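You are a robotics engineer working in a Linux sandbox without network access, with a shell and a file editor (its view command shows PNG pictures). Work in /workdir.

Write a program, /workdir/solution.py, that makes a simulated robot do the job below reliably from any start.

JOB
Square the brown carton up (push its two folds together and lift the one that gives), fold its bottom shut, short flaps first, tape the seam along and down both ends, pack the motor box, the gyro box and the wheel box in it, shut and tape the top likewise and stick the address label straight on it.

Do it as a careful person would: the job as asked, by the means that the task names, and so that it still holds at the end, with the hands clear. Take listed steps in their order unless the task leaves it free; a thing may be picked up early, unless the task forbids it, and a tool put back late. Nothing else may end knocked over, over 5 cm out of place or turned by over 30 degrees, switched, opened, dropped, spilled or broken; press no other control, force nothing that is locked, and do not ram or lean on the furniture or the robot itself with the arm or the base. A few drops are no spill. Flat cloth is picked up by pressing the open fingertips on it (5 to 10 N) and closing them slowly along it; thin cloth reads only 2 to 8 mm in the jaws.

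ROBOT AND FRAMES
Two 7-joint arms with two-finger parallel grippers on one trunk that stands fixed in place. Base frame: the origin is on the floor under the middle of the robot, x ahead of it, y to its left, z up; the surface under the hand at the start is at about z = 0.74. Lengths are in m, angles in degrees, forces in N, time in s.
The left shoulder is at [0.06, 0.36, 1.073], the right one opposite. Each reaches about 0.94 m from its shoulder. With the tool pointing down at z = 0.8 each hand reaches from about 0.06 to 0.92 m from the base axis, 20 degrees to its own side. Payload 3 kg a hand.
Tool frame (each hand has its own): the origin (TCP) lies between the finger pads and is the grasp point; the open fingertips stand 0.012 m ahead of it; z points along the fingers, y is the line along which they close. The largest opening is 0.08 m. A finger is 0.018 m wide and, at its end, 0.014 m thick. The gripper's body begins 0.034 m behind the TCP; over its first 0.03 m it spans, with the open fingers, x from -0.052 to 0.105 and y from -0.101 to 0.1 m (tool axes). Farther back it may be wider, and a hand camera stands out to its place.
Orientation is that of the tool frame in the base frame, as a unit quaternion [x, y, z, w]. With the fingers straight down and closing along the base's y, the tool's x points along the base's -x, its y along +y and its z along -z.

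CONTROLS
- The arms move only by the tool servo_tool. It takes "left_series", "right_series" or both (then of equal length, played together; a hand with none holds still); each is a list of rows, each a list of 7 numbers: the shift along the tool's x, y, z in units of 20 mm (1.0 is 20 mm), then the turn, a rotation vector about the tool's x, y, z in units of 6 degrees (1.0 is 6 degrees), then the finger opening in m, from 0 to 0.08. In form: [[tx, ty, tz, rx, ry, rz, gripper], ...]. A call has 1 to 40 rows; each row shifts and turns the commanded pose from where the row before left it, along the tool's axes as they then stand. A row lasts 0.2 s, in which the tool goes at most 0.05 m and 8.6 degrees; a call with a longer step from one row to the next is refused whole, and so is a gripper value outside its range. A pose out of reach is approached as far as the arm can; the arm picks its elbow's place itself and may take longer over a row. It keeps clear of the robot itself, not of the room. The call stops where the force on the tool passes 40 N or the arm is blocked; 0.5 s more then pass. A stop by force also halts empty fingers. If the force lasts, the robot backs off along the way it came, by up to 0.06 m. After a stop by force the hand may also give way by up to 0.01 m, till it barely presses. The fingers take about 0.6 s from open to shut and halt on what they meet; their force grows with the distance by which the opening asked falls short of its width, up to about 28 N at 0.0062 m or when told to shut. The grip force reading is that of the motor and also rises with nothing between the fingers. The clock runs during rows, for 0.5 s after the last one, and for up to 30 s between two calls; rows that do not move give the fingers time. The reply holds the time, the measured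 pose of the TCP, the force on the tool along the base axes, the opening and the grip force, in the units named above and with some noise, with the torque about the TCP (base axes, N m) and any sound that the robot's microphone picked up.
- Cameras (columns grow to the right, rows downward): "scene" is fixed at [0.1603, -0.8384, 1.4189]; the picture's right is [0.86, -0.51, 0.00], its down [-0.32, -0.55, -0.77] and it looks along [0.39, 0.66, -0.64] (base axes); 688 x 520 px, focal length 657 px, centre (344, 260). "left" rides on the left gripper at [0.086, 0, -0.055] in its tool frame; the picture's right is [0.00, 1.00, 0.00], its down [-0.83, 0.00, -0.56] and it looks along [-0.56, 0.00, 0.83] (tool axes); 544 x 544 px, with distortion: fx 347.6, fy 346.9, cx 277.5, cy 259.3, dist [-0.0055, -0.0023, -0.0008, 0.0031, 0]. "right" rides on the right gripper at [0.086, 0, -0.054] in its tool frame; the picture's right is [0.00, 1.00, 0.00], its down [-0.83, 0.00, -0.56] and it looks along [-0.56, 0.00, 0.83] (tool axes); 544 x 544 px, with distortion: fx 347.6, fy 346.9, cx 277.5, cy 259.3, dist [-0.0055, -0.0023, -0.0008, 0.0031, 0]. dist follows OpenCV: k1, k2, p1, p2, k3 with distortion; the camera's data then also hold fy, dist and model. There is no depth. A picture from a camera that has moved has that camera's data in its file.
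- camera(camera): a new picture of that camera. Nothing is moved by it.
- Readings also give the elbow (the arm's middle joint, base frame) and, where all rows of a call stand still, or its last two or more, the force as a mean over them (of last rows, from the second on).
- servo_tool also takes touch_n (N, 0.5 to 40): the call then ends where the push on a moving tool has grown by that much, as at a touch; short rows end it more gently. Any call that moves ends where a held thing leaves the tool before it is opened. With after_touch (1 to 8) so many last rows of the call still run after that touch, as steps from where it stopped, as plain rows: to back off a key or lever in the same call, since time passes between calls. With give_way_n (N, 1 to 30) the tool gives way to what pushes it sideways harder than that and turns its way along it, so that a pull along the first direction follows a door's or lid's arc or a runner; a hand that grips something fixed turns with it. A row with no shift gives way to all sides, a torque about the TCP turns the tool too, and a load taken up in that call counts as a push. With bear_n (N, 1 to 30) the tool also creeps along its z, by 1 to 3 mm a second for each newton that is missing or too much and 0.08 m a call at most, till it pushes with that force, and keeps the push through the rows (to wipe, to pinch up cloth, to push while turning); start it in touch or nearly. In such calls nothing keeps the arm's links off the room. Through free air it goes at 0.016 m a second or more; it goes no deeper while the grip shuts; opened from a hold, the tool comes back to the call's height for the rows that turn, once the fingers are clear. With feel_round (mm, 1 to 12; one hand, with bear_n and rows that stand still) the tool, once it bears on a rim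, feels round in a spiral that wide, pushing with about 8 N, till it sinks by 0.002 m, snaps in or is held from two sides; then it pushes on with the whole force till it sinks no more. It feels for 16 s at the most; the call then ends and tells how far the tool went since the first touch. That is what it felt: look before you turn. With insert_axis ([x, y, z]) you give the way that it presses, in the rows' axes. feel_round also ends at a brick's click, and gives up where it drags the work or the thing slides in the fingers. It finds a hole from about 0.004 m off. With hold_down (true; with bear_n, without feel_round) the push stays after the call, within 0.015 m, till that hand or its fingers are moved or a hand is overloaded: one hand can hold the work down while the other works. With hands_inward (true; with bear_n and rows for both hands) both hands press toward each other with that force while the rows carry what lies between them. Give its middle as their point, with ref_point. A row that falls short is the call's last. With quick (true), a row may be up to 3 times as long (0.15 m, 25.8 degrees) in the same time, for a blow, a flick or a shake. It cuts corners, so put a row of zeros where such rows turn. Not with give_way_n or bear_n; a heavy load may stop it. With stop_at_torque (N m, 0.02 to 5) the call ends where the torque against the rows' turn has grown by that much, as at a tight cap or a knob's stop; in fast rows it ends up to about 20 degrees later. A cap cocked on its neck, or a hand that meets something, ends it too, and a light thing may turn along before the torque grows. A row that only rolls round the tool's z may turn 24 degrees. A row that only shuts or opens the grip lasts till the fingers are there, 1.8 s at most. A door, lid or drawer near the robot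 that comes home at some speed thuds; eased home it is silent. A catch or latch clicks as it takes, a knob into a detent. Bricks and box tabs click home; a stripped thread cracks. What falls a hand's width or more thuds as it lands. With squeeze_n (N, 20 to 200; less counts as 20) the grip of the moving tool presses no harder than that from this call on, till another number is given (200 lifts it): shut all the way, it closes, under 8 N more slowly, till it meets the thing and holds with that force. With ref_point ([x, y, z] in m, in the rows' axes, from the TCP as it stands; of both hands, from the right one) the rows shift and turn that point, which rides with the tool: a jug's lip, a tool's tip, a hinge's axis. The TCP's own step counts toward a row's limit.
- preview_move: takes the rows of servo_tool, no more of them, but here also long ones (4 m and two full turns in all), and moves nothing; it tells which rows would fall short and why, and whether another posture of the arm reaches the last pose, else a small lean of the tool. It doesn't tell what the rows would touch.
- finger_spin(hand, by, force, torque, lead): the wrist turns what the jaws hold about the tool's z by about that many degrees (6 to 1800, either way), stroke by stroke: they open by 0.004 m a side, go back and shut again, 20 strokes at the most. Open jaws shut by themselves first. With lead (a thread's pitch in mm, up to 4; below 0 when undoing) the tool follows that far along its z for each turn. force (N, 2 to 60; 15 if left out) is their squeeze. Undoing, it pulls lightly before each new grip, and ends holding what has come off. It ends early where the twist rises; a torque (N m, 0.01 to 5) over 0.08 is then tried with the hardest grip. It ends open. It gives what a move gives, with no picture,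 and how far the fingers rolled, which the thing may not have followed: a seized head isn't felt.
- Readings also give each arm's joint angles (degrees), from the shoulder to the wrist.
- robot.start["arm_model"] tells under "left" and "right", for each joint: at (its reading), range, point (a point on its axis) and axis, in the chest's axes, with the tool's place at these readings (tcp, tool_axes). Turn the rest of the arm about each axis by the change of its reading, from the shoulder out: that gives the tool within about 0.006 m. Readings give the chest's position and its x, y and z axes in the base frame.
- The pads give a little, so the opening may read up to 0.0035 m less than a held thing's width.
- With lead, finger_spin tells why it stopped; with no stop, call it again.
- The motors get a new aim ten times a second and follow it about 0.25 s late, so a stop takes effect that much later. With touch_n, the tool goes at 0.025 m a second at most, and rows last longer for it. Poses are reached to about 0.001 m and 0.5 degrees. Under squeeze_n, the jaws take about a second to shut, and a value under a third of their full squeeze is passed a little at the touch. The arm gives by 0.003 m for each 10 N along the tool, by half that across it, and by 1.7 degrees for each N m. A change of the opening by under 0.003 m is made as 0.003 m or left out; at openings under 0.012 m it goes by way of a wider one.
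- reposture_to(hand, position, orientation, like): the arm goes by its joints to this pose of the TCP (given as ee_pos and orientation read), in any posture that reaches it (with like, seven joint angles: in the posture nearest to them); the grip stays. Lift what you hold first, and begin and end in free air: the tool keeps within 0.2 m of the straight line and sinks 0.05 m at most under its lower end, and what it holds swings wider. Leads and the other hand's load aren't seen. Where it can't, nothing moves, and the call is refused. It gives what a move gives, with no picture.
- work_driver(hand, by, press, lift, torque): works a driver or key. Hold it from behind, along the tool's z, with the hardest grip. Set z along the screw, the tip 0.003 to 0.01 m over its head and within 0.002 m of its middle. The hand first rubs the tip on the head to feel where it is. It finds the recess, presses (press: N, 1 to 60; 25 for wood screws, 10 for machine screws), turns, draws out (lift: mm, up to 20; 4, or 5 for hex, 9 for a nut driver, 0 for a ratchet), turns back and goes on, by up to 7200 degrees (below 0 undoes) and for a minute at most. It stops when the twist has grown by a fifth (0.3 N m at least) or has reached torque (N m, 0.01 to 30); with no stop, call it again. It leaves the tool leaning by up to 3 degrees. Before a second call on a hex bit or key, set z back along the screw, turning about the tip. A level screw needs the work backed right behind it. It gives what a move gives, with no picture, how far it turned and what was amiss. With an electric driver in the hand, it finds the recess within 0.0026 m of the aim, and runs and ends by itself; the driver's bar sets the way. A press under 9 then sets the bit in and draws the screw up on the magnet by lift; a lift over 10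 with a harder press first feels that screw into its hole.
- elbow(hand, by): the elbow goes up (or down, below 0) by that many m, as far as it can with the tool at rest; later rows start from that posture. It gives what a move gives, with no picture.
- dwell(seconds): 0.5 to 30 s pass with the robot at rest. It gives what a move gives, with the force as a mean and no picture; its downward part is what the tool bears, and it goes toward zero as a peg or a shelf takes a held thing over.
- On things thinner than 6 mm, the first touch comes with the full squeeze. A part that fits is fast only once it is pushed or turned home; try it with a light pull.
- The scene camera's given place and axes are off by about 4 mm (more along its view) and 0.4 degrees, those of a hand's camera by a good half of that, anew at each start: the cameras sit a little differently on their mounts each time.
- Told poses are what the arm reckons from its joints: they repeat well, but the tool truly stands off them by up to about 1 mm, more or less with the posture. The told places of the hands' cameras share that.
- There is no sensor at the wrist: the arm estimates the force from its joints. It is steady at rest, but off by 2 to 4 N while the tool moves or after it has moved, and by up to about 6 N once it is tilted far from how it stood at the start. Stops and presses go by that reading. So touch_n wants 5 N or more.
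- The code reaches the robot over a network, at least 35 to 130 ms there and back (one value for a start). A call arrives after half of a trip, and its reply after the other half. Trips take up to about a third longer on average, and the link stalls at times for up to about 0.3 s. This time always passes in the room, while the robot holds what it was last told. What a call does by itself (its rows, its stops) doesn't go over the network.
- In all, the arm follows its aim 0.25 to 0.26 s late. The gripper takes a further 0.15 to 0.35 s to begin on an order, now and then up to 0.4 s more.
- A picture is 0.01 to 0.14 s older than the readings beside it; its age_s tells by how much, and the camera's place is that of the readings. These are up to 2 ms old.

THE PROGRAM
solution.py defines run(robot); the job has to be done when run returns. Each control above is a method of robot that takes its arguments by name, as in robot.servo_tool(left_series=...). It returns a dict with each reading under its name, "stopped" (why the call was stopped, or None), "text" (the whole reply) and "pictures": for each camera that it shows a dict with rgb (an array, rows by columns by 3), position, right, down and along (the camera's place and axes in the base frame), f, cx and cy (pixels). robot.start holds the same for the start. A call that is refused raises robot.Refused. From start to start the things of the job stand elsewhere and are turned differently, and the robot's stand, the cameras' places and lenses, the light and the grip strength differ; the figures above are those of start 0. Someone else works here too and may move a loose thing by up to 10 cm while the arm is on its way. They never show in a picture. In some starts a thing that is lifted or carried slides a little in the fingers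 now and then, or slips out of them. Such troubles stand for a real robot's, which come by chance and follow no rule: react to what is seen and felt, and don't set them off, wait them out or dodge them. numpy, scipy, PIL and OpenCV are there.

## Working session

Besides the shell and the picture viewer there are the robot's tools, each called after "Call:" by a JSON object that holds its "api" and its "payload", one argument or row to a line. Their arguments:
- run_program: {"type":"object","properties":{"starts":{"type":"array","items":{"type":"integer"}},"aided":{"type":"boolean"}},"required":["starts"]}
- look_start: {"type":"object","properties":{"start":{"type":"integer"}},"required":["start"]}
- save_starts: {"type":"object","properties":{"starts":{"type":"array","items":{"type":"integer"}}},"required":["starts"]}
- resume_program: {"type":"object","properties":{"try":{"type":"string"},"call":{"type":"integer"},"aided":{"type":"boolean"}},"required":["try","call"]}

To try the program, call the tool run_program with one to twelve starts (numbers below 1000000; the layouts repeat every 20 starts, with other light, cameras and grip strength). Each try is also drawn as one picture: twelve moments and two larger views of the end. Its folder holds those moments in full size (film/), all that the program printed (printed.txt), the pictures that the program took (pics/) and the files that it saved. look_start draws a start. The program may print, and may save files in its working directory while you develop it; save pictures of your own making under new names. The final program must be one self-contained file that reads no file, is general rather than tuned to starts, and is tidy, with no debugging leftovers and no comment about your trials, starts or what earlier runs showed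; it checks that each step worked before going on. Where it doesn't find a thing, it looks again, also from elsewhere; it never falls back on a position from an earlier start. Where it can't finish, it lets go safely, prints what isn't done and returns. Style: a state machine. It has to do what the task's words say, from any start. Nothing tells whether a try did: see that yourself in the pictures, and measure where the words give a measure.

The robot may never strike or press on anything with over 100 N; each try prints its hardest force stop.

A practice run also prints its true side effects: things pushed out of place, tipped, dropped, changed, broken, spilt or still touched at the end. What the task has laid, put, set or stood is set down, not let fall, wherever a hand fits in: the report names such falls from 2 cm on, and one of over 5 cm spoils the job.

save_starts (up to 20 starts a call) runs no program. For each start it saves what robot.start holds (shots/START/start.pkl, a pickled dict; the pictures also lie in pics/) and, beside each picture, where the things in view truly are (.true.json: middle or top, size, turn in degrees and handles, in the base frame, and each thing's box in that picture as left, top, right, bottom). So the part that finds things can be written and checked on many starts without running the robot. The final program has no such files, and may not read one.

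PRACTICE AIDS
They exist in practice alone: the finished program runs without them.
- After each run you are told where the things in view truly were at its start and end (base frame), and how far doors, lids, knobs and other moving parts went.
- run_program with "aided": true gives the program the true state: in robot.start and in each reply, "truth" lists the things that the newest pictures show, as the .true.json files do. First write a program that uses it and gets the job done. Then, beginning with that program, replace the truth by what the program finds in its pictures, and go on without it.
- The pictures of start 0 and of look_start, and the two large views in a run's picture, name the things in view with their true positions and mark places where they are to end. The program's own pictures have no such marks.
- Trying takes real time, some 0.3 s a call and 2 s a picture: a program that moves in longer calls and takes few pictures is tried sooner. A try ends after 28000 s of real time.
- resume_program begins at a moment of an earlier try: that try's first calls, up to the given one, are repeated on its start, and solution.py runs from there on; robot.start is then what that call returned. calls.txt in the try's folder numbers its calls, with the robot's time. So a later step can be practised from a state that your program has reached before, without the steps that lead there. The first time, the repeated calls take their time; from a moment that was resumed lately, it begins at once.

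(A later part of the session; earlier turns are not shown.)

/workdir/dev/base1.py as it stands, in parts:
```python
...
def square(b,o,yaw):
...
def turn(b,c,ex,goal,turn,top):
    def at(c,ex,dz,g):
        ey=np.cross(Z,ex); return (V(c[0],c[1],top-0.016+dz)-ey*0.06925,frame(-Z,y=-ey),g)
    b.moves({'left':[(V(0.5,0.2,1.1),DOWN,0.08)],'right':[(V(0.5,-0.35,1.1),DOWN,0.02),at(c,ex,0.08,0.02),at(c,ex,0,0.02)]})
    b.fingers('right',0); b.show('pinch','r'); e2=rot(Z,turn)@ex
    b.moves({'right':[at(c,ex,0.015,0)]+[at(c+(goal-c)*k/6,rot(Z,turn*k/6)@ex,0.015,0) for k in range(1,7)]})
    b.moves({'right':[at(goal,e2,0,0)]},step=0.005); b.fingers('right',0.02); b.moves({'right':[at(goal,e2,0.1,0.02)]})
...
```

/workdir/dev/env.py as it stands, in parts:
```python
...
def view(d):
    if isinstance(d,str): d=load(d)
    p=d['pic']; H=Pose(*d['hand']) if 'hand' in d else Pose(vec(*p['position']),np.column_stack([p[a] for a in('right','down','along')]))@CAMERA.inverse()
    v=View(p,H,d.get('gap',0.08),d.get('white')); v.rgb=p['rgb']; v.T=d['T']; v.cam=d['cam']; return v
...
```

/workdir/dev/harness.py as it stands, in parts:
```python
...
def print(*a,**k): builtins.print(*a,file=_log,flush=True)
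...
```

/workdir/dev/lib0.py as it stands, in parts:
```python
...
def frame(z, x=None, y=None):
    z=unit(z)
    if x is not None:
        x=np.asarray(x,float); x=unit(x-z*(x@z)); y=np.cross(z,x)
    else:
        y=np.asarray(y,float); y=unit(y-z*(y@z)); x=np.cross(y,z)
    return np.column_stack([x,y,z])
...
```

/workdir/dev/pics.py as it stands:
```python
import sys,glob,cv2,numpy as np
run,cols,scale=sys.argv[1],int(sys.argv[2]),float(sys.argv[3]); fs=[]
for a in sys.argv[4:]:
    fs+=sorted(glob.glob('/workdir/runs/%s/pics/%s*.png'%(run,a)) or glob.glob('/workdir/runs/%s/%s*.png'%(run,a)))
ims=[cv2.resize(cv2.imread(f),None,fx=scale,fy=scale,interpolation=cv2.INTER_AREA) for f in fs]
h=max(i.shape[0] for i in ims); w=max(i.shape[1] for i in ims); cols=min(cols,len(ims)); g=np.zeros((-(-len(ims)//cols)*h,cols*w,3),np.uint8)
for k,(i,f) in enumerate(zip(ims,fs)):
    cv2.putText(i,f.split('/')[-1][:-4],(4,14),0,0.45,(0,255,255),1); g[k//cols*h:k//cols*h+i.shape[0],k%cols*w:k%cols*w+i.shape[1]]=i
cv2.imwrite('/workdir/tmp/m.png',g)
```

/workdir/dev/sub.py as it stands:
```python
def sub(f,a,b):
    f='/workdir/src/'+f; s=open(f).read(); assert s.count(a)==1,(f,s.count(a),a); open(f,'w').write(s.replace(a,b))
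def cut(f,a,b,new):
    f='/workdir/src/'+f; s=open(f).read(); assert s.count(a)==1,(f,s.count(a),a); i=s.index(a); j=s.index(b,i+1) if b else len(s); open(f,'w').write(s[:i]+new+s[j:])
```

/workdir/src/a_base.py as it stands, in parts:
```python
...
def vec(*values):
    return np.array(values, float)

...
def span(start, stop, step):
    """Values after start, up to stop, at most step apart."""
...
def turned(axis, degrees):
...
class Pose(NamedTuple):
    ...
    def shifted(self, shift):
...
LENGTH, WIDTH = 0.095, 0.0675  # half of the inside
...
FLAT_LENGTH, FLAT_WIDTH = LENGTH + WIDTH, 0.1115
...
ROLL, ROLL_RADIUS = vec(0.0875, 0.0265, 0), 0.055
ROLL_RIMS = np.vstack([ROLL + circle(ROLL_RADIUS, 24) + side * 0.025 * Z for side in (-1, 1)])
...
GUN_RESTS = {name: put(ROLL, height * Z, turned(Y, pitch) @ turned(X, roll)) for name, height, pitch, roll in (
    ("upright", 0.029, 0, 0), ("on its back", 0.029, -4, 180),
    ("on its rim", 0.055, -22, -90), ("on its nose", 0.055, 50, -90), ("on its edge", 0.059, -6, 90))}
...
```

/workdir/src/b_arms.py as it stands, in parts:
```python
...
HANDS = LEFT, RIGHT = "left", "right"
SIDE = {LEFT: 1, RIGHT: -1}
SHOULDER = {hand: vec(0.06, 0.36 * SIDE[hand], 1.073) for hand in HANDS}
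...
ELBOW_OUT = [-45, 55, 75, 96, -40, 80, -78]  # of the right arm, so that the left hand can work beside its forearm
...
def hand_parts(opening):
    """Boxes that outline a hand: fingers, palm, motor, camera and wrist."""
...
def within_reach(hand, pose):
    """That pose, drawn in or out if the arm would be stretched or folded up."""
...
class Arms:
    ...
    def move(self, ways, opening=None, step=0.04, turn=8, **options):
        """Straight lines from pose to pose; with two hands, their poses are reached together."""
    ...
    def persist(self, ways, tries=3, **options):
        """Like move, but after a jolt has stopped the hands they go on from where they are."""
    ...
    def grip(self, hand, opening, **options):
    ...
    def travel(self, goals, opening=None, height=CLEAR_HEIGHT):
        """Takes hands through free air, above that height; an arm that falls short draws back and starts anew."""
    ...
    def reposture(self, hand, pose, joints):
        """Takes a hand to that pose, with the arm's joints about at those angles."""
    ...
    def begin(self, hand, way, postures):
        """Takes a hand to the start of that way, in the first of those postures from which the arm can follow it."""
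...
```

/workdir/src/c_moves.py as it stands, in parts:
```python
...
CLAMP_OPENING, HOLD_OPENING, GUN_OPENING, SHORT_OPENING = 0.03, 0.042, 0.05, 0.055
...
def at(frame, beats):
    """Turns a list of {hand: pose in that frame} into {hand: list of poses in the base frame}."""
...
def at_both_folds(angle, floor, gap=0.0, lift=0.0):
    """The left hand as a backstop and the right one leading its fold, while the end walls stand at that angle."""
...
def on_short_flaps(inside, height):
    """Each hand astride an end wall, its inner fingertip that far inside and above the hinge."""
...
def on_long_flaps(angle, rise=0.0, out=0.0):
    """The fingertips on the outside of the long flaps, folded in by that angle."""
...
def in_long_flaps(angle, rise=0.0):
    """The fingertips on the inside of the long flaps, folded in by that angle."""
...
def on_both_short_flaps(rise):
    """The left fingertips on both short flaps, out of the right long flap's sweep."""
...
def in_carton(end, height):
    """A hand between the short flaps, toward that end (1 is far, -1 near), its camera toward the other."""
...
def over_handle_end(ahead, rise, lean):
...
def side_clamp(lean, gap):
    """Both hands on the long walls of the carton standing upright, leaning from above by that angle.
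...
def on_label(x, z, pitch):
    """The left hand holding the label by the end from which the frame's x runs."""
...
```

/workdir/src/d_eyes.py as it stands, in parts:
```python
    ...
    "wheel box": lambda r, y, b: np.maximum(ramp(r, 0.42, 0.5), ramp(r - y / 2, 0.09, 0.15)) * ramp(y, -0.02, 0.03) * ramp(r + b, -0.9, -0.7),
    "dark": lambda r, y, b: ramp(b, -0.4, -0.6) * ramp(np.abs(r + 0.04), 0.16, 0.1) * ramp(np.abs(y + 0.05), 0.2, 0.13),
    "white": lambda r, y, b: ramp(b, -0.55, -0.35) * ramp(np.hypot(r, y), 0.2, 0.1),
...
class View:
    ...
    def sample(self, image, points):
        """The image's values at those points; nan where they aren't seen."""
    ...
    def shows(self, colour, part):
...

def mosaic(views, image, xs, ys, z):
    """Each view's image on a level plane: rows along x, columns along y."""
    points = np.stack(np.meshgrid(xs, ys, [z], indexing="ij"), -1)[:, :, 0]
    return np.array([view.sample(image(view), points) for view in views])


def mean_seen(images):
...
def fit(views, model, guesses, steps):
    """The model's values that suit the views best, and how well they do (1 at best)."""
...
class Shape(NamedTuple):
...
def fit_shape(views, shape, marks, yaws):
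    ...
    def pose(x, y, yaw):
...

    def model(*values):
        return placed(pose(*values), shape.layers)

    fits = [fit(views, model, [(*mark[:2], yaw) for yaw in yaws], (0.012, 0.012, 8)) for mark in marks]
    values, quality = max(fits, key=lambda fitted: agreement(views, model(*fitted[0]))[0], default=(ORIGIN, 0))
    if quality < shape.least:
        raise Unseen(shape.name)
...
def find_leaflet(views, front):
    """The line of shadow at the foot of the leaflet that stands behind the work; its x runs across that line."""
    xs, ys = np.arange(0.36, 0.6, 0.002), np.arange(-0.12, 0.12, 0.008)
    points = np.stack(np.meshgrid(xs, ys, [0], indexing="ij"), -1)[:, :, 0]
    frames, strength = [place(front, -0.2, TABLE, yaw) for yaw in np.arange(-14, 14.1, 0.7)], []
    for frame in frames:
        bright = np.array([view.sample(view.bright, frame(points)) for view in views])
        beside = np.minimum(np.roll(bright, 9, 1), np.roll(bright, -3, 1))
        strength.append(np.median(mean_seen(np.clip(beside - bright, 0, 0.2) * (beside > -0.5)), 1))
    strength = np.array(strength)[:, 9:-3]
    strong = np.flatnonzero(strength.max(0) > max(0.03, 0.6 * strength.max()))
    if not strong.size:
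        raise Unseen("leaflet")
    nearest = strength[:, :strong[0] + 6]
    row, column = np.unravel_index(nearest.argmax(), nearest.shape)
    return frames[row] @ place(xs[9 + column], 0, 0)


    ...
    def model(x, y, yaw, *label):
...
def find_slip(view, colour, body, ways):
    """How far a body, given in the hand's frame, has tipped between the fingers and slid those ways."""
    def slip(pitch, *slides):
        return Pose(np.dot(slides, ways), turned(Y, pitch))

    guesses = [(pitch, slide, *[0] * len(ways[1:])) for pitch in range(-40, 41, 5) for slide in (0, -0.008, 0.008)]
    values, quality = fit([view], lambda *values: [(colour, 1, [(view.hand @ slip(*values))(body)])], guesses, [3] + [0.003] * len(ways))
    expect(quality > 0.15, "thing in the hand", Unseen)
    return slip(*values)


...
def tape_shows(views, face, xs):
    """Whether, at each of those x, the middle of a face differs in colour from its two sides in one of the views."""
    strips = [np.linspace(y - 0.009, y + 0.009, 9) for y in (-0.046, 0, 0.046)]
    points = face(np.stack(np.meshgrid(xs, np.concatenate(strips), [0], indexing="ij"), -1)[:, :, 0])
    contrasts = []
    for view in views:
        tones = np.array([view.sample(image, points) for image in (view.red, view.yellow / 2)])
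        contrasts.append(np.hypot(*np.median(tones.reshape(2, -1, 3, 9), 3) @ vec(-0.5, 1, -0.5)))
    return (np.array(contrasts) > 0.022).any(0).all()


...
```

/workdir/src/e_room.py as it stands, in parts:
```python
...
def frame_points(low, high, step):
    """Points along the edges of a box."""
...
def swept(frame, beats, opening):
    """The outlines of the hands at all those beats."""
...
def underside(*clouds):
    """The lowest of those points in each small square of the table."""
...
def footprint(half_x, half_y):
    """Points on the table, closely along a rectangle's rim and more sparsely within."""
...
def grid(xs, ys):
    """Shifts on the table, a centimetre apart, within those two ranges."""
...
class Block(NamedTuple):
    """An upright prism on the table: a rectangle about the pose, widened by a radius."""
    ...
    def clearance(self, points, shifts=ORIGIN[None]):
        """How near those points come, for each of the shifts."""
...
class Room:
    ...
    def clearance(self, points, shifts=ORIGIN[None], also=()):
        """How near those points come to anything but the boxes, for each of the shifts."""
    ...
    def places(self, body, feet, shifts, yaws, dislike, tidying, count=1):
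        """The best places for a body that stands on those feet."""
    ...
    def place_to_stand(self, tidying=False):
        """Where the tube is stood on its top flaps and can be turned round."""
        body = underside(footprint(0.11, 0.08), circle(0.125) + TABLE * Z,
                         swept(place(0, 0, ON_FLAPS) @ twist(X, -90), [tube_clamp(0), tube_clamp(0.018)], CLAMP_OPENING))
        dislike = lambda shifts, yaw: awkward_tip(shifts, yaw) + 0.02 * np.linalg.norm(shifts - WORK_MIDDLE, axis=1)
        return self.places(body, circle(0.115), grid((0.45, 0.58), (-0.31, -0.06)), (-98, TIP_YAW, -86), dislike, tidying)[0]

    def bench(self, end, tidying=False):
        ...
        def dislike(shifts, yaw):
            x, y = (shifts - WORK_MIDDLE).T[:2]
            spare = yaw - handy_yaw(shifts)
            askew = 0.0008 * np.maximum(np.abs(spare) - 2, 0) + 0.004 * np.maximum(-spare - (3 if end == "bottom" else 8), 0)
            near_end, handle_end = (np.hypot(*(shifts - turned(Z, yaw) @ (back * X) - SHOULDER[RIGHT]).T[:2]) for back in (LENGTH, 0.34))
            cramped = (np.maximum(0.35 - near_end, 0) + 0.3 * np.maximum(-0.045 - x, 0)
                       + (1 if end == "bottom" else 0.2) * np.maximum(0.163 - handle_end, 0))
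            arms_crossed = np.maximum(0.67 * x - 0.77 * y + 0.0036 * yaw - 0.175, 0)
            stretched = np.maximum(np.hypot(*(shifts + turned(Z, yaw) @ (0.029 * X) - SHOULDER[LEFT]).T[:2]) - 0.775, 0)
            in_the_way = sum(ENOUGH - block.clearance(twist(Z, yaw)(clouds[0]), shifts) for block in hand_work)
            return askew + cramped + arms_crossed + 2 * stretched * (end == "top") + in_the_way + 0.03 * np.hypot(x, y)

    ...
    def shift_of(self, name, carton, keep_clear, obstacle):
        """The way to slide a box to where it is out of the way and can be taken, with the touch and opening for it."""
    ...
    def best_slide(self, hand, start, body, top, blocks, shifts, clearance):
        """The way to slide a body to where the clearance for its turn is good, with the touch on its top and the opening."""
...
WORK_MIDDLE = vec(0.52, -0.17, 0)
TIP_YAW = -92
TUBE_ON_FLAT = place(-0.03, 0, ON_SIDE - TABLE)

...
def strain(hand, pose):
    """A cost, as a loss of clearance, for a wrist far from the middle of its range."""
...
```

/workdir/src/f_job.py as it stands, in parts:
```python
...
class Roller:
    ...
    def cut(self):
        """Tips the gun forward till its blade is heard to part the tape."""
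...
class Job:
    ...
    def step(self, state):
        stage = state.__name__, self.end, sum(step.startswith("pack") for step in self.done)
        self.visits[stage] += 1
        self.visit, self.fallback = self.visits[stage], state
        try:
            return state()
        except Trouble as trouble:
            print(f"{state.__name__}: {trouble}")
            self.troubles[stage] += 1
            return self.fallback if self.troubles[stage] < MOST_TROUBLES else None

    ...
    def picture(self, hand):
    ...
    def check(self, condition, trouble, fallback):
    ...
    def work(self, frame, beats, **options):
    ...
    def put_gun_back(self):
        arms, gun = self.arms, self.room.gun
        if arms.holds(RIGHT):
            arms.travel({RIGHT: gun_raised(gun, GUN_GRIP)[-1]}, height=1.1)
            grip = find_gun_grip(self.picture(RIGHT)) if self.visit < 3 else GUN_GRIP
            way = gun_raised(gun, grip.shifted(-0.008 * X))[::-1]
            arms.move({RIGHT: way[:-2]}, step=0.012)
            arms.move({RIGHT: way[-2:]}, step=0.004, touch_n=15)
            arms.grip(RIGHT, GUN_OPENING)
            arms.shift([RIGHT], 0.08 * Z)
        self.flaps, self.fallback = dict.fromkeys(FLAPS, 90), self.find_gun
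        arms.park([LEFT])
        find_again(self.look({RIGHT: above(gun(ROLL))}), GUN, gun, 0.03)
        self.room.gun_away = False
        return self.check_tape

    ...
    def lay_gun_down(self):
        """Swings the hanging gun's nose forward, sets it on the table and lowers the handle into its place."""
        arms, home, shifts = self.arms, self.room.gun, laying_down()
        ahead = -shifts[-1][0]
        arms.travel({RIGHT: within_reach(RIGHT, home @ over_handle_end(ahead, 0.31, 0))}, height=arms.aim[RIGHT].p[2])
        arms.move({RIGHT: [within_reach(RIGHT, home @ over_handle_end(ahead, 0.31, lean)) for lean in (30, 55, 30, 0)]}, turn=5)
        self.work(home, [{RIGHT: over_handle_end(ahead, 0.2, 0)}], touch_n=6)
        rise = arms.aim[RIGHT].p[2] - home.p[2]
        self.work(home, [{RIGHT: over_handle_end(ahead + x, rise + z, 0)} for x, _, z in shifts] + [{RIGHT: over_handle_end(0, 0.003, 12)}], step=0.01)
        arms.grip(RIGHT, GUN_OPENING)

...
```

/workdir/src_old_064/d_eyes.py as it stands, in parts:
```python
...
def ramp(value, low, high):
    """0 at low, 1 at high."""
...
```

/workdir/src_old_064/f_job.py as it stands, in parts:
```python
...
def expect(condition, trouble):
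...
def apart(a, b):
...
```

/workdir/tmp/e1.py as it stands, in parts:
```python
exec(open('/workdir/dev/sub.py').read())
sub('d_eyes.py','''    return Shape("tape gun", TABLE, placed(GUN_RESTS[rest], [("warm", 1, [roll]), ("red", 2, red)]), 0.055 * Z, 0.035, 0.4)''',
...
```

View /workdir/tmp/m.png

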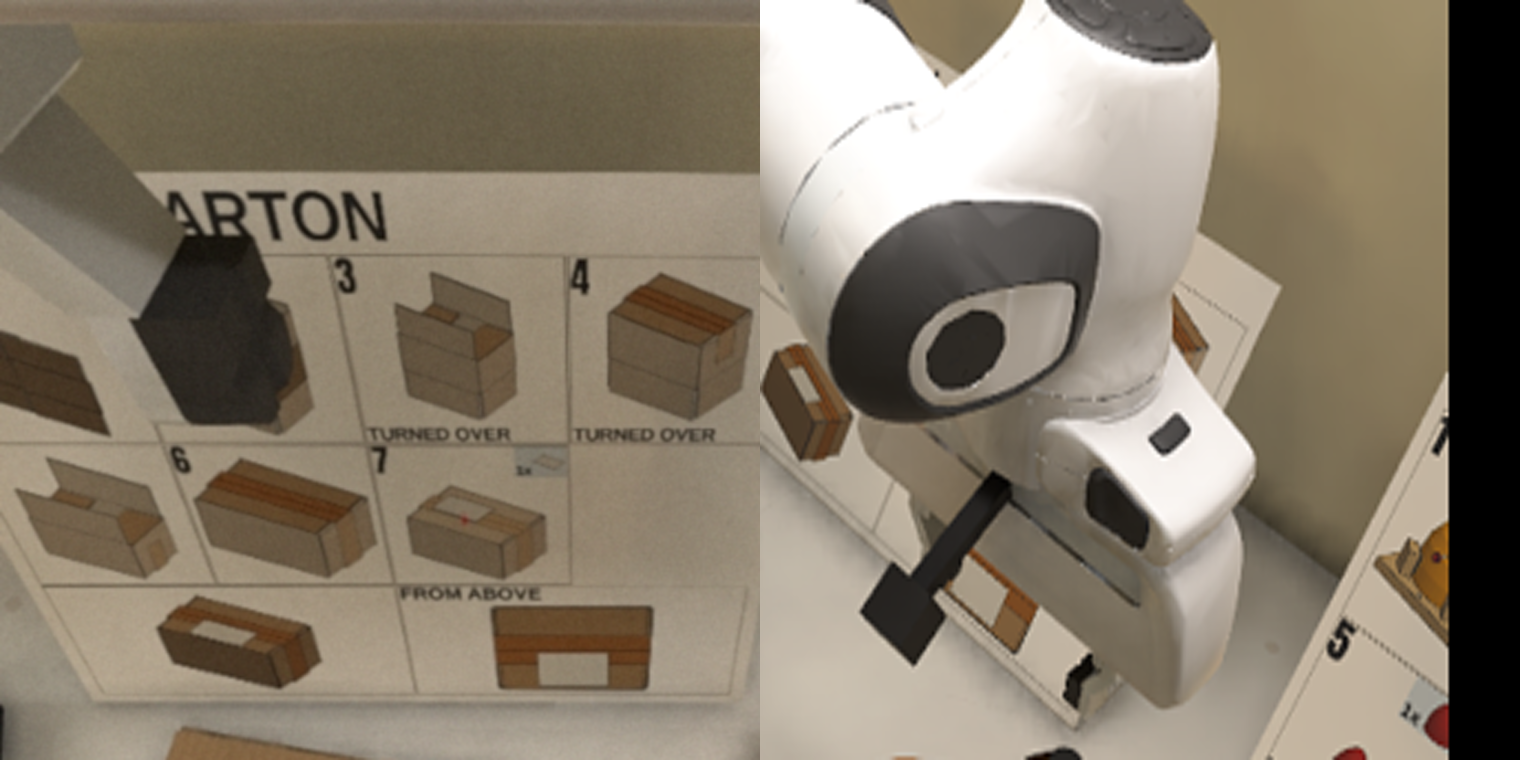

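```bash
cd /workdir; ls runs/136_start210/pics | grep png | sed 's/.png//' | tail -62 | tr '\n' ' '; echo; cat runs/136_start210/pics/009_left.json | head -c 600; echo; awk '{print}' runs/136_start210/calls.txt | sed -n '395,520p' | awk '{printf "%s:%s%s ", $1, $2, substr($4,1,1)}'
```

```text
332_left 338_left 341_left 343_right 349_left 352_left 357_left 363_left 367_left 369_right 382_left 384_right 398_left 400_right 407_right 410_right 413_right 421_right 424_right 432_right 436_left 438_right 441_left 443_right 446_left 448_right 451_left 453_right 456_left 458_right 466_right 470_right 473_right 480_right 508_right 517_right 521_left 523_right 526_left 528_right 531_left 533_right 536_left 538_right 541_left 543_right 551_right 554_right 557_right 565_right 600_right 603_left 605_right 608_left 610_right 615_left 617_left 622_left 629_left 651_left 653_right 657_right 
{"position": [0.5564, 0.0598, 1.2288], "right": [0.0022, 1.0, 0.0027], "down": [0.9407, -0.003, 0.3394], "along": [0.3394, 0.0018, -0.9407], "f": 347.6, "cx": 277.5, "cy": 259.3, "fy": 346.9, "dist": [-0.0055, -0.0023, -0.0008, 0.0031, 0], "model": "radial", "age_s": 0.043}
395:867.0d 396:867.1c 397:868.2d 398:868.2c 399:870.0s 400:871.0d 401:871.1c 402:872.1d 403:872.2c 404:873.7s 405:874.8d 406:874.9c 407:875.9d 408:876.0c 409:881.0s 410:882.7r 411:887.0s 412:890.0s 413:893.3s 414:897.9s 415:899.0d 416:899.0c 417:904.0s 418:905.1d 419:905.1c 420:908.1s 421:909.2d 422:909.2c 423:911.4s 424:913.1s 425:917.1s 426:923.9s 427:925.8s 428:926.9d 429:927.0c 430:931.3s 431:932.6s 432:934.2s 433:935.8s 434:937.5s 435:938.5s 436:939.4s 437:940.4s 438:941.4s 439:942.5s 440:945.1s 441:946.6s 442:949.3s 443:950.7s 444:955.9s 445:958.6s 446:959.8s 447:961.5s 448:963.3s 449:965.1s 450:966.9s 451:968.6s 452:975.8s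 453:977.4s 454:984.5s 455:985.6d 456:985.6c 457:990.1s 458:991.8s 459:993.0s 460:994.0s 461:997.8s 462:1002.3r 463:1004.4s 464:1005.5d 465:1005.5c 466:1009.7s 467:1010.8d 468:1010.8c 469:1011.9d 470:1012.1c 471:1014.7s 472:1015.8d 473:1015.8c 474:1016.9d 475:1017.0c 476:1018.4s 477:1019.4d 478:1019.5c 479:1020.5d 480:1020.6c 481:1022.2s 482:1023.2d 483:1023.3c 484:1024.4d 485:1024.4c 486:1026.0s 487:1027.0d 488:1027.1c 489:1028.2d 490:1028.2c 491:1033.3s 492:1034.9r 493:1039.2s 494:1042.2s 495:1045.6s 496:1050.3s 497:1051.3d 498:1051.4c 499:1057.3s 500:1058.3d 501:1058.4c 502:1061.3s 503:1062.4d 504:1062.5c 505:1064.7s 506:1066.0s 507:1070.1s 508:1076.9s 509:1079.6s 510:1080.7d 511:1080.7c 512:1084.9s 513:1086.3s 514:1087.8s 515:1089.4s 516:1091.2s 517:1092.1s 518:1093.2s 519:1094.2s 520:1095.3s 
```

```bash
cd /workdir; python3 dev/pics.py 136_start210 4 0.7 480 508 521 523 526 528 608 610
```

```text
(no output)
```

View /workdir/tmp/m.png

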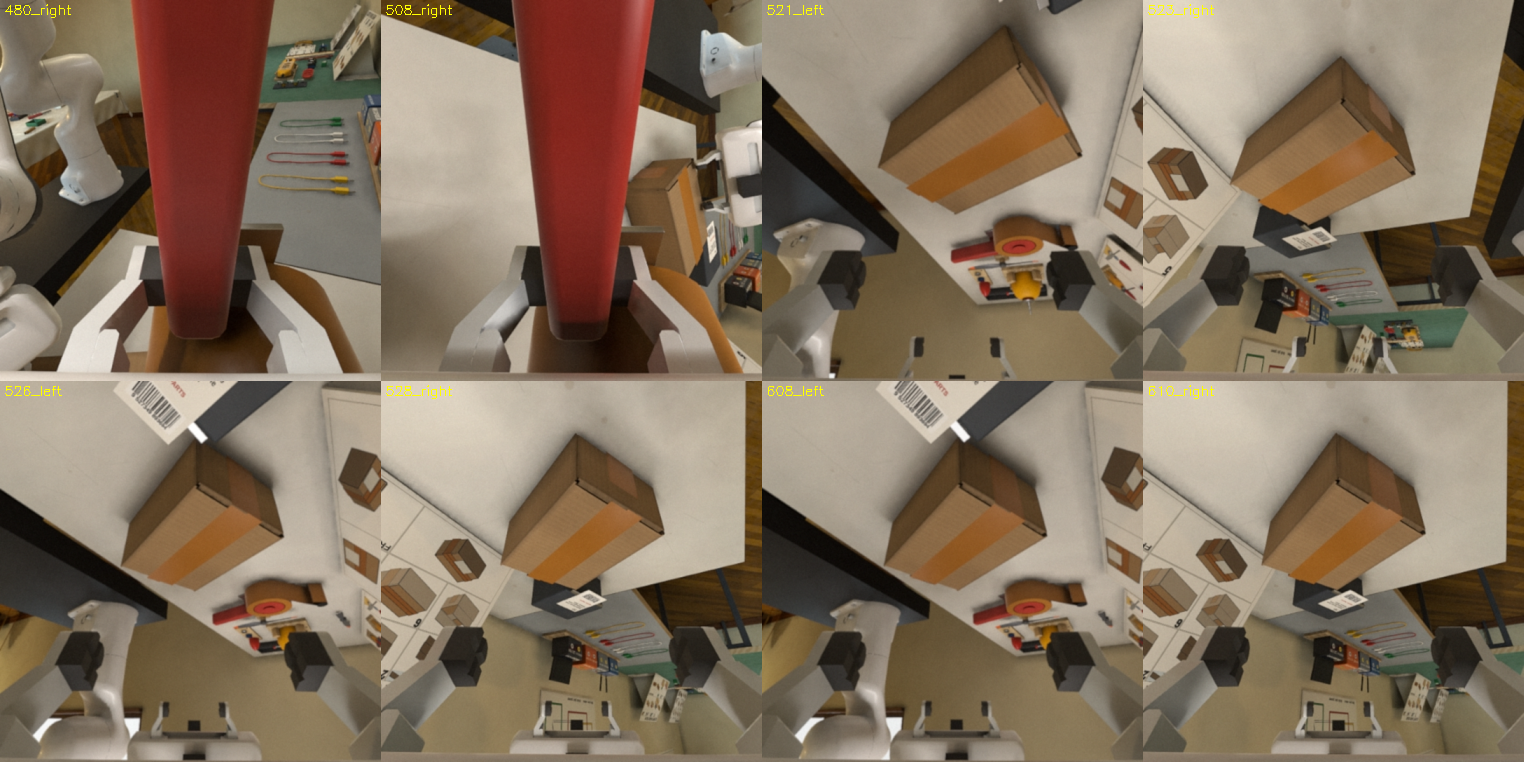

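```bash
cd /workdir; for f in src/*.py; do awk -v f=$(basename $f) 'length>125 {print f":"FNR": "$0}' $f; done; awk 'length>120' solution.py | wc -l
```

```text
c_moves.py:39:     """Past a certain angle the left wall leans on the left hand's body: how far the carton slides away, and the hand rises."""
c_moves.py:260:     """Viewpoints onto the carton's lid with its far end, and with its near end: for both hands, or for the right one in turn."""
d_eyes.py:16:     "card": lambda r, y, b: ramp(r, 0.04, 0.11) * ramp(y, 0.07, 0.15) * ramp(r, 0.5, 0.42) * np.maximum(ramp(y, 0.52, 0.44), ramp(b, -0.8, -0.65)),
d_eyes.py:20:     "gyro box": lambda r, y, b: np.maximum(ramp(y - r, 0.12, 0.28), ramp(b, -0.1, 0.05) * ramp(y - r, 0.02, 0.06)) * ramp(r, -0.03, -0.09),
d_eyes.py:21:     "wheel box": lambda r, y, b: np.maximum(ramp(r, 0.42, 0.5), ramp(r - y / 2, 0.09, 0.15)) * ramp(y, -0.02, 0.03) * ramp(r + b, -0.9, -0.7),
d_eyes.py:87:         return (xy * (1 + k1 * r2 + k2 * r2 ** 2 + 2 * (xy @ tangential)[..., None]) + r2 * tangential) * self.focal + self.centre
d_eyes.py:147:     image = cv2.filter2D(image, -1, cv2.getStructuringElement(cv2.MORPH_ELLIPSE, (size, size)).astype(np.float32), borderType=cv2.BORDER_CONSTANT)
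d_eyes.py:169:         values = minimize(loss, values, method="Nelder-Mead", options=dict(initial_simplex=simplex, maxfev=22 * len(values))).x
d_eyes.py:275:         points = np.stack(np.meshgrid(np.linspace(-0.04, -0.021, 20), np.r_[-0.1:-0.055:10j, 0.055:0.1:10j], [0.01]), -1)[:, :, 0]
d_eyes.py:353:     fits = [fit(views, model, [(*start[:2], guess.yaw + by, shear) for start in starts for by in range(-90, 90, 10)], (0.01, 0.01, 5, 8))
d_eyes.py:404:     values, quality = fit([view], lambda *values: [(colour, 1, [(view.hand @ slip(*values))(body)])], guesses, [3] + [0.003] * len(ways))
e_room.py:12:     return np.vstack([frame_points(low, high, max(0.016, 0.45 * np.subtract(high, low).min())) for low, high in hand_parts(opening)])
e_room.py:105:             blocks += [Block(self.gun @ place(*ROLL), (0, 0), 0.058, ROLL_RADIUS), Block(self.gun @ place(-0.035, 0, 0), (0.066, 0.012), 0.043),
e_room.py:142:             cramped = np.maximum(0.44 + 0.002 * max(-95 - yaw, 0) - x, 0) + np.maximum(x - 0.6, 0) + np.maximum(np.abs(y + 0.21) - 0.11, 0)
e_room.py:162:         best, = self.places(body, sheet * vec(1, 0.5, 1), grid((0.45, 0.58), (-0.3, -0.06)), (-98, TIP_YAW, -86), dislike, tidying)
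e_room.py:183:             clouds += [swept(carton, [side_clamp(30, 0), side_clamp(30, 0.02), on_long_flaps(-75), in_long_flaps(-85)], 0.06)]
e_room.py:192:             near_end, handle_end = (np.hypot(*(shifts - turned(Z, yaw) @ (back * X) - SHOULDER[RIGHT]).T[:2]) for back in (LENGTH, 0.34))
e_room.py:200:         return self.places(underside(*clouds), footprint(0.11, 0.08), grid((0.45, 0.58), (-0.31, -0.05)), range(-6, 28, 3), dislike, tidying)[0]
e_room.py:226:                 shift = self.shift_of(name, carton, underside(needed, square.points), Block(flat, (FLAT_LENGTH, FLAT_WIDTH), 0.011))
e_room.py:251:         """How to drag the fallen gun, if it cannot be taken as it is. If it stands, it is dragged sideways, and tips over."""
e_room.py:261:             return self.clearance(turn(hand), shifts, blocks) - [strain(RIGHT, pose) + apart(pose, within_reach(RIGHT, pose)) for pose in hands]
e_room.py:269:             return self.best_slide(RIGHT, gun, body, vec(width, width, GUN_RESTS[rest](ROLL_RIMS)[:, 2].max()), blocks, shifts, clearance)
e_room.py:293: GUN_OUTLINE = np.vstack([ROLL_RIMS, frame_points(HANDLE[0], HANDLE[-1], 0.015), frame_points((0.13, -0.044, -0.028), (0.203, -0.02, 0.028), 0.015)])
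f_job.py:314:                     arms.persist(at(flat, [at_both_folds(angle, self.floor) for angle in span(max(first, start), last, step)]), tries=4)
f_job.py:321:             arms.move({hand: [arms.aim[hand].shifted(flat.R @ vec(-0.035 * SIDE[hand], 0, 0.025))] for hand in HANDS}, step=0.006)
f_job.py:398:         arms.reposture(RIGHT, within_reach(RIGHT, carton @ on_short_flaps(-0.018, 0.17 + 0.02 * self.visit)[RIGHT]), ELBOW_OUT)
f_job.py:425:             self.work(carton, [{LEFT: pose} for pose in (on_both_short_flaps(0.08).shifted(0.07 * Y), over[LEFT], beside[LEFT])], step=0.015)
f_job.py:562:         arms.move({RIGHT: [within_reach(RIGHT, home @ over_handle_end(ahead, 0.31, lean)) for lean in (30, 55, 30, 0)]}, turn=5)
f_job.py:565:         self.work(home, [{RIGHT: over_handle_end(ahead + x, rise + z, 0)} for x, _, z in shifts] + [{RIGHT: over_handle_end(0, 0.003, 12)}], step=0.01)
f_job.py:572:         self.check(taped and min(self.flaps.values()) > 70, "the tape does not hold the seam from end to end", self.hold_shut)
f_job.py:648:         expect(self.picture(LEFT).shows(name, (carton @ in_carton(end, top + 0.004))(body)), f"the {name} is not in the carton")
f_job.py:677:         farthest = [label @ on_label(x, z, 36) for x, z in ((-0.09, 0.2), (-0.08, 0.05), (-0.07, 0.01), (-0.025, 0.01), (-0.02, 0.1))]
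f_job.py:708:         self.work(spot, [{LEFT: on_label(-0.085, 0.05, 52).shifted(0.05 * Y)}, {LEFT: on_label(-0.085, 0.1, 52).shifted(0.17 * Y)}], step=0.02)
69
```

```bash
cd /workdir; cp -r src src_old_136; python3 - <<'E'
exec(open('/workdir/dev/sub.py').read())
C,D,R,J='c_moves.py','d_eyes.py','e_room.py','f_job.py'
sub(C,'''"""Past a certain angle the left wall leans on the left hand's body: how far the carton slides away, and the hand rises."""''',
 '''"""How far the carton slides away and the left hand rises, once the left wall leans on that hand's body."""''')
sub(C,'''"""Viewpoints onto the carton's lid with its far end, and with its near end: for both hands, or for the right one in turn."""''',
 '''"""Viewpoints onto the lid with its far end and with its near end: for both hands, or the right one in turn."""''')
cut(D,'    "card": lambda','    "dark": lambda','''    "card": lambda r, y, b: (ramp(r, 0.04, 0.11) * ramp(y, 0.07, 0.15) * ramp(r, 0.5, 0.42)
                             * np.maximum(ramp(y, 0.52, 0.44), ramp(b, -0.8, -0.65))),
    "red": lambda r, y, b: ramp(r - np.maximum(y, 0), 0.15, 0.3),
    "warm": lambda r, y, b: ramp(r, 0.15, 0.3),
    "motor box": lambda r, y, b: ramp(-r - y, 0.15, 0.27),
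    "gyro box": lambda r, y, b: (np.maximum(ramp(y - r, 0.12, 0.28), ramp(b, -0.1, 0.05) * ramp(y - r, 0.02, 0.06))
                                 * ramp(r, -0.03, -0.09)),
    "wheel box": lambda r, y, b: (np.maximum(ramp(r, 0.42, 0.5), ramp(r - y / 2, 0.09, 0.15))
                                  * ramp(y, -0.02, 0.03) * ramp(r + b, -0.9, -0.7)),
''')
sub(D,'''        return (xy * (1 + k1 * r2 + k2 * r2 ** 2 + 2 * (xy @ tangential)[..., None]) + r2 * tangential) * self.focal + self.centre
''','''        distorted = xy * (1 + k1 * r2 + k2 * r2 ** 2 + 2 * (xy @ tangential)[..., None]) + r2 * tangential
        return distorted * self.focal + self.centre
''')
sub(D,'''    image = cv2.filter2D(image, -1, cv2.getStructuringElement(cv2.MORPH_ELLIPSE, (size, size)).astype(np.float32), borderType=cv2.BORDER_CONSTANT)
''','''    disc = cv2.getStructuringElement(cv2.MORPH_ELLIPSE, (size, size)).astype(np.float32)
    image = cv2.filter2D(image, -1, disc, borderType=cv2.BORDER_CONSTANT)
''')
sub(D,'''        values = minimize(loss, values, method="Nelder-Mead", options=dict(initial_simplex=simplex, maxfev=22 * len(values))).x
''','''        options = dict(initial_simplex=simplex, maxfev=22 * len(values))
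        values = minimize(loss, values, method="Nelder-Mead", options=options).x
''')
sub(D,'''def mosaic(views, image, xs, ys, z):
    """Each view's image on a level plane: rows along x, columns along y."""
    points = np.stack(np.meshgrid(xs, ys, [z], indexing="ij"), -1)[:, :, 0]
    return np.array([view.sample(image(view), points) for view in views])
''','''def plane(xs, ys, z=0.0):
    """Points at that height: rows along x, columns along y."""
    return np.stack(np.meshgrid(xs, ys, [z], indexing="ij"), -1)[:, :, 0]


def mosaic(views, image, xs, ys, z):
    """Each view's image on a level plane."""
    return np.array([view.sample(image(view), plane(xs, ys, z)) for view in views])
''')
sub(D,'''        points = np.stack(np.meshgrid(np.linspace(-0.04, -0.021, 20), np.r_[-0.1:-0.055:10j, 0.055:0.1:10j], [0.01]), -1)[:, :, 0]
        profiles = np.array([view.sample(view.bright, pose(points)) for view in views])
        return mean_seen((profiles.max(2) - profiles.min(2)).ravel())
''','''        points = plane(np.linspace(-0.04, -0.021, 20), np.r_[-0.1:-0.055:10j, 0.055:0.1:10j], 0.01)
        profiles = np.array([view.sample(view.bright, pose(points)) for view in views])
        return mean_seen(np.ptp(profiles, axis=1).ravel())
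''')
sub(D,'''    points = np.stack(np.meshgrid(xs, ys, [0], indexing="ij"), -1)[:, :, 0]
    frames,''','''    frames,''')
sub(D,'view.sample(view.bright, frame(points))','view.sample(view.bright, frame(plane(xs, ys)))')
sub(D,'''face(np.stack(np.meshgrid(xs, np.concatenate(strips), [0], indexing="ij"), -1)[:, :, 0])''','face(plane(xs, np.concatenate(strips)))')
sub(D,'''    fits = [fit(views, model, [(*start[:2], guess.yaw + by, shear) for start in starts for by in range(-90, 90, 10)], (0.01, 0.01, 5, 8))
            for shear in (0, 60)]
''','''    guesses = [(*start[:2], guess.yaw + by) for start in starts for by in range(-90, 90, 10)]
    fits = [fit(views, model, [(*values, shear) for values in guesses], (0.01, 0.01, 5, 8)) for shear in (0, 60)]
''')
sub(D,'''    guesses = [(pitch, slide, *[0] * len(ways[1:])) for pitch in range(-40, 41, 5) for slide in (0, -0.008, 0.008)]
    values, quality = fit([view], lambda *values: [(colour, 1, [(view.hand @ slip(*values))(body)])], guesses, [3] + [0.003] * len(ways))
''','''    def model(*values):
        return [(colour, 1, [(view.hand @ slip(*values))(body)])]

    guesses = [(pitch, slide, *[0] * len(ways[1:])) for pitch in range(-40, 41, 5) for slide in (0, -0.008, 0.008)]
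    values, quality = fit([view], model, guesses, [3] + [0.003] * len(ways))
''')
sub(R,'.min())) for low, high in hand_parts(opening)])','.min()))\n                      for low, high in hand_parts(opening)])')
sub(R,'0.058, ROLL_RADIUS), Block(','0.058, ROLL_RADIUS),\n                       Block(')
sub(R,'''cramped = np.maximum(0.44 + 0.002 * max(-95 - yaw, 0) - x, 0) + np.maximum(x - 0.6, 0) + np.maximum(np.abs(y + 0.21) - 0.11, 0)''',
 '''cramped = (np.maximum(0.44 + 0.002 * max(-95 - yaw, 0) - x, 0) + np.maximum(x - 0.6, 0)
                       + np.maximum(np.abs(y + 0.21) - 0.11, 0))''')
sub(R,'''        best, = self.places(body, sheet * vec(1, 0.5, 1), grid((0.45, 0.58), (-0.3, -0.06)), (-98, TIP_YAW, -86), dislike, tidying)
        here, = self.places(body, sheet * vec(1, 0.5, 1), tube.p[None], [tube.yaw], dislike, tidying)
''','''        feet = sheet * vec(1, 0.5, 1)
        best, = self.places(body, feet, grid((0.45, 0.58), (-0.3, -0.06)), TIP_YAWS, dislike, tidying)
        here, = self.places(body, feet, tube.p[None], [tube.yaw], dislike, tidying)
''')
sub(R,'(-0.31, -0.06)), (-98, TIP_YAW, -86), dislike','(-0.31, -0.06)), TIP_YAWS, dislike')
sub(R,'TIP_YAW = -92\n','TIP_YAW = -92  # of the tube when it is tipped\nTIP_YAWS = TIP_YAW - 6, TIP_YAW, TIP_YAW + 6\n')
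sub(R,'''            clouds += [swept(carton, [side_clamp(30, 0), side_clamp(30, 0.02), on_long_flaps(-75), in_long_flaps(-85)], 0.06)]
''','''            beats = [side_clamp(30, 0), side_clamp(30, 0.02), on_long_flaps(-75), in_long_flaps(-85)]
            clouds += [swept(carton, beats, 0.06)]
''')
sub(R,'''            near_end, handle_end = (np.hypot(*(shifts - turned(Z, yaw) @ (back * X) - SHOULDER[RIGHT]).T[:2]) for back in (LENGTH, 0.34))
''','''            near_end, handle_end, far_stack = (np.hypot(*(shifts + turned(Z, yaw) @ (ahead * X) - SHOULDER[hand]).T[:2])
                                               for hand, ahead in ((RIGHT, -LENGTH), (RIGHT, -0.34), (LEFT, 0.029)))
''')
sub(R,'''            stretched = np.maximum(np.hypot(*(shifts + turned(Z, yaw) @ (0.029 * X) - SHOULDER[LEFT]).T[:2]) - 0.775, 0)
''','''            stretched = np.maximum(far_stack - 0.775, 0)
''')
sub(R,'''        return self.places(underside(*clouds), footprint(0.11, 0.08), grid((0.45, 0.58), (-0.31, -0.05)), range(-6, 28, 3), dislike, tidying)[0]
''','''        shifts = grid((0.45, 0.58), (-0.31, -0.05))
        return self.places(underside(*clouds), footprint(0.11, 0.08), shifts, range(-6, 28, 3), dislike, tidying)[0]
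''')
sub(R,'''                shift = self.shift_of(name, carton, underside(needed, square.points), Block(flat, (FLAT_LENGTH, FLAT_WIDTH), 0.011))
''','''                obstacle = Block(flat, (FLAT_LENGTH, FLAT_WIDTH), 0.011)
                shift = self.shift_of(name, carton, underside(needed, square.points), obstacle)
''')
sub(R,'''"""How to drag the fallen gun, if it cannot be taken as it is. If it stands, it is dragged sideways, and tips over."""''',
 '''"""How to drag the fallen gun, if it cannot be taken as it is. Dragged sideways, a standing gun tips over."""''')
sub(R,'''            return self.clearance(turn(hand), shifts, blocks) - [strain(RIGHT, pose) + apart(pose, within_reach(RIGHT, pose)) for pose in hands]
''','''            awkward = [strain(RIGHT, pose) + apart(pose, within_reach(RIGHT, pose)) for pose in hands]
            return self.clearance(turn(hand), shifts, blocks) - awkward
''')
sub(R,'''            return self.best_slide(RIGHT, gun, body, vec(width, width, GUN_RESTS[rest](ROLL_RIMS)[:, 2].max()), blocks, shifts, clearance)
''','''            top = vec(width, width, GUN_RESTS[rest](ROLL_RIMS)[:, 2].max())
            return self.best_slide(RIGHT, gun, body, top, blocks, shifts, clearance)
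''')
sub(R,'HANDLE[-1], 0.015), frame_points(','HANDLE[-1], 0.015),\n                         frame_points(')
sub(J,'''                    arms.persist(at(flat, [at_both_folds(angle, self.floor) for angle in span(max(first, start), last, step)]), tries=4)
''','''                    beats = [at_both_folds(angle, self.floor) for angle in span(max(first, start), last, step)]
                    arms.persist(at(flat, beats), tries=4)
''')
sub(J,'''            arms.move({hand: [arms.aim[hand].shifted(flat.R @ vec(-0.035 * SIDE[hand], 0, 0.025))] for hand in HANDS}, step=0.006)
''','''            away = {hand: [arms.aim[hand].shifted(flat.R @ vec(-0.035 * SIDE[hand], 0, 0.025))] for hand in HANDS}
            arms.move(away, step=0.006)
''')
sub(J,'''        arms.reposture(RIGHT, within_reach(RIGHT, carton @ on_short_flaps(-0.018, 0.17 + 0.02 * self.visit)[RIGHT]), ELBOW_OUT)
''','''        high = carton @ on_short_flaps(-0.018, 0.17 + 0.02 * self.visit)[RIGHT]
        arms.reposture(RIGHT, within_reach(RIGHT, high), ELBOW_OUT)
''')
sub(J,'''            self.work(carton, [{LEFT: pose} for pose in (on_both_short_flaps(0.08).shifted(0.07 * Y), over[LEFT], beside[LEFT])], step=0.015)
''','''            way = on_both_short_flaps(0.08).shifted(0.07 * Y), over[LEFT], beside[LEFT]
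            self.work(carton, [{LEFT: pose} for pose in way], step=0.015)
''')
cut(J,'        arms.travel({RIGHT: within_reach(RIGHT, home @ over_handle_end(ahead, 0.31, 0))}','        arms.grip(RIGHT, GUN_OPENING)\n\n    def check_tape','''        swing = [within_reach(RIGHT, home @ over_handle_end(ahead, 0.31, lean)) for lean in (30, 55, 30, 0)]
        arms.travel({RIGHT: swing[-1]}, height=arms.aim[RIGHT].p[2])
        arms.move({RIGHT: swing}, turn=5)
        self.work(home, [{RIGHT: over_handle_end(ahead, 0.2, 0)}], touch_n=6)
        rise = arms.aim[RIGHT].p[2] - home.p[2]
        way = [over_handle_end(ahead + x, rise + z, 0) for x, _, z in shifts] + [over_handle_end(0, 0.003, 12)]
        self.work(home, [{RIGHT: pose} for pose in way], step=0.01)
''')
sub(J,'''        self.check(taped and min(self.flaps.values()) > 70, "the tape does not hold the seam from end to end", self.hold_shut)
''','''        shut = min(self.flaps.values()) > 70
        self.check(taped and shut, "the tape does not hold the seam from end to end", self.hold_shut)
''')
sub(J,'''        expect(self.picture(LEFT).shows(name, (carton @ in_carton(end, top + 0.004))(body)), f"the {name} is not in the carton")
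''','''        lies = (carton @ in_carton(end, top + 0.004))(body)
        expect(self.picture(LEFT).shows(name, lies), f"the {name} is not in the carton")
''')
sub(J,'''        farthest = [label @ on_label(x, z, 36) for x, z in ((-0.09, 0.2), (-0.08, 0.05), (-0.07, 0.01), (-0.025, 0.01), (-0.02, 0.1))]
        arms.begin(LEFT, farthest,''','''        farthest = (-0.09, 0.2), (-0.08, 0.05), (-0.07, 0.01), (-0.025, 0.01), (-0.02, 0.1)
        arms.begin(LEFT, [label @ on_label(x, z, 36) for x, z in farthest],''')
sub(J,'''        self.work(spot, [{LEFT: on_label(-0.085, 0.05, 52).shifted(0.05 * Y)}, {LEFT: on_label(-0.085, 0.1, 52).shifted(0.17 * Y)}], step=0.02)
''','''        way = on_label(-0.085, 0.05, 52).shifted(0.05 * Y), on_label(-0.085, 0.1, 52).shifted(0.17 * Y)
        self.work(spot, [{LEFT: pose} for pose in way], step=0.02)
''')
sub(J,'''        except Trouble as trouble:
            print(f"{state''','''        except (Trouble, ValueError) as trouble:
            print(f"{state''')
E
dev/final.sh; for f in src/*.py; do awk -v f=$(basename $f) 'length>120 {print f":"FNR": "$0}' $f; done
```

```text
unused: []
2206 lines; longest 125 ; over 130: 0
b_arms.py:74:         return np.linalg.norm(self.pose(LEFT).p - self.pose(RIGHT).p) - np.linalg.norm(self.aim[LEFT].p - self.aim[RIGHT].p)
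b_arms.py:106:             self.order("servo_tool", **{hand + "_series": self.rows(hand, path) for hand, path in part.items()}, **options)
b_arms.py:110:             self.trail.append(({hand: [self.aim[hand], *path[:gone]] for hand, path in part.items()}, dict(self.opening)))
b_arms.py:148:             behind = np.sum([[np.linalg.norm(pose.p - self.aim[hand].p) for pose in way] for hand, way in ways.items()], 0)
b_arms.py:231:             if "every row is in reach" in self.robot.preview_move(**{hand + "_series": self.rows(hand, way[1:])})["text"]:
c_moves.py:63:     """The left hand on the tube's upper wall and the right one at its corner, while the end walls stand at that angle."""
c_moves.py:136:     """The ways to set both fingertips on a top of that size and height, as far apart as it allows: each with its opening."""
d_eyes.py:45:         self.eye = Pose(vec(*picture["position"]), np.column_stack([picture[axis] for axis in ("right", "down", "along")]))
d_eyes.py:118: PADS = np.array([[0.002, -0.0445, 0.0004], [0.002, 0.0445, 0.0004]])  # the middles of the dark pads, with the jaws wide open
d_eyes.py:127:         dark = cv2.morphologyEx((window < np.percentile(window, 8) + 0.5).astype(np.uint8), cv2.MORPH_OPEN, np.ones((7, 7)))
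d_eyes.py:130:     error = least_squares(lambda shift: (view.pixels(pads - view.eye.R @ shift) - seen).ravel(), ORIGIN, x_scale=0.001).x
d_eyes.py:198: FLAT = Shape("carton", TABLE, [("card", 1, [corners((-FLAT_LENGTH, -FLAT_WIDTH, 0.002), (FLAT_LENGTH, FLAT_WIDTH, 0.009))])],
d_eyes.py:206:     return [("dark", 1, [corners((-0.059, -0.06, -0.075), (0.059, 0.06, 0)), label(LABEL)]), ("dark", -2, [label(LABEL)])]
d_eyes.py:331:     guesses = [(*feeder.p[:2], feeder.yaw - skew * share, 0, 0, skew) for skew in range(-48, 49, 8) for share in (0, 0.5, 1)]
d_eyes.py:393:     angles, values, quality = max(refined(moved), refined((*guess.p[:2], guess.yaw, 0)), key=lambda found: merit(*found[:2]))
e_room.py:37:     return np.stack(np.meshgrid(*(np.arange(low, high + 0.005, 0.01) for low, high in (xs, ys)), [0]), -1).reshape(-1, 3)
e_room.py:99:         return [Block(box, self.sizes[name][:2] / 2, self.sizes[name][2]) for name, box in self.boxes.items() if name != but]
e_room.py:103:         blocks = [Block(self.feeder, (0.059, 0.06), 0.077), Block(self.feeder @ place(-0.06, 0, 0), (0.023, 0.03), 0.079),
e_room.py:110:         ahead = ((points[points[:, 2] < LEAFLET_TOP + ENOUGH] - self.leaflet.p) @ facing).min(initial=1) + shifts @ facing
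e_room.py:152:         for plan in self.places(body, feet, grid((0.42, 0.6), (-0.32, -0.1)), range(-122, -36, 5), dislike, tidying, 40):
e_room.py:157:                 plans.append(Plan(way, underside(plan.points, trail), plan.score + min(squeeze, 0) / 2 - 1e-4 * len(way)))
e_room.py:173:                          swept(place(0, 0, ON_FLAPS) @ twist(X, -90), [tube_clamp(0), tube_clamp(0.018)], CLAMP_OPENING))
e_room.py:196:             askew = 0.0008 * np.maximum(np.abs(spare) - 2, 0) + 0.004 * np.maximum(-spare - (3 if end == "bottom" else 8), 0)
e_room.py:283:         """The way to slide a body to where the clearance for its turn is good, with the touch on its top and the opening."""
f_job.py:38:             excess = self.give()[2] + levered * abs((gun_at(*self.station[:3]) @ self.grip).p[0] - self.station[0]) - give
f_job.py:142:         view = View(arms.robot.camera(camera=hand)["pictures"][hand], arms.pose(hand), arms.gap(hand), self.whites[hand])
f_job.py:176:         views = [view for attempt in range(3) for view in self.look({LEFT if y > -0.15 else RIGHT: above((x, y), attempt)})]
f_job.py:229:         """From just above, presses the fingertips on a thing and draws it along; touch is the hand's pose in its frame."""
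f_job.py:254:                          {name: find(views, box_shape(name, size), WORK_X, (-0.3, 0.35)) for name, size in BOXES.items()})
f_job.py:361:             self.carry([lifted.blend(goal.shifted(0.08 * Z), share) @ twist(X, -90 * share) for share in span(0, 1, 1 / 18)],
f_job.py:474:         arms.travel({RIGHT: (carton @ gun_at(0.08, LID + 0.07, 0) @ GUN_GRIP).shifted(-0.18 * carton.R[:, 1])}, height=1.1)
f_job.py:529:         if max(math.dist(lies(point), room.gun(point)) for point in (ORIGIN, ROLL)) < 0.035 and lies.angle_to(room.gun) < 20:
f_job.py:552:         """Lifts the gun by the end of its handle, so that it swings down between the fingers and hangs above the carton."""
f_job.py:576:         taped = any(is_taped([view for viewpoints in facing_ends(carton, attempt) for view in self.look(viewpoints)], carton)
f_job.py:666:         """Looks for the box that is due; if it has slipped away, it may lie in the carton or on another of its faces."""
```

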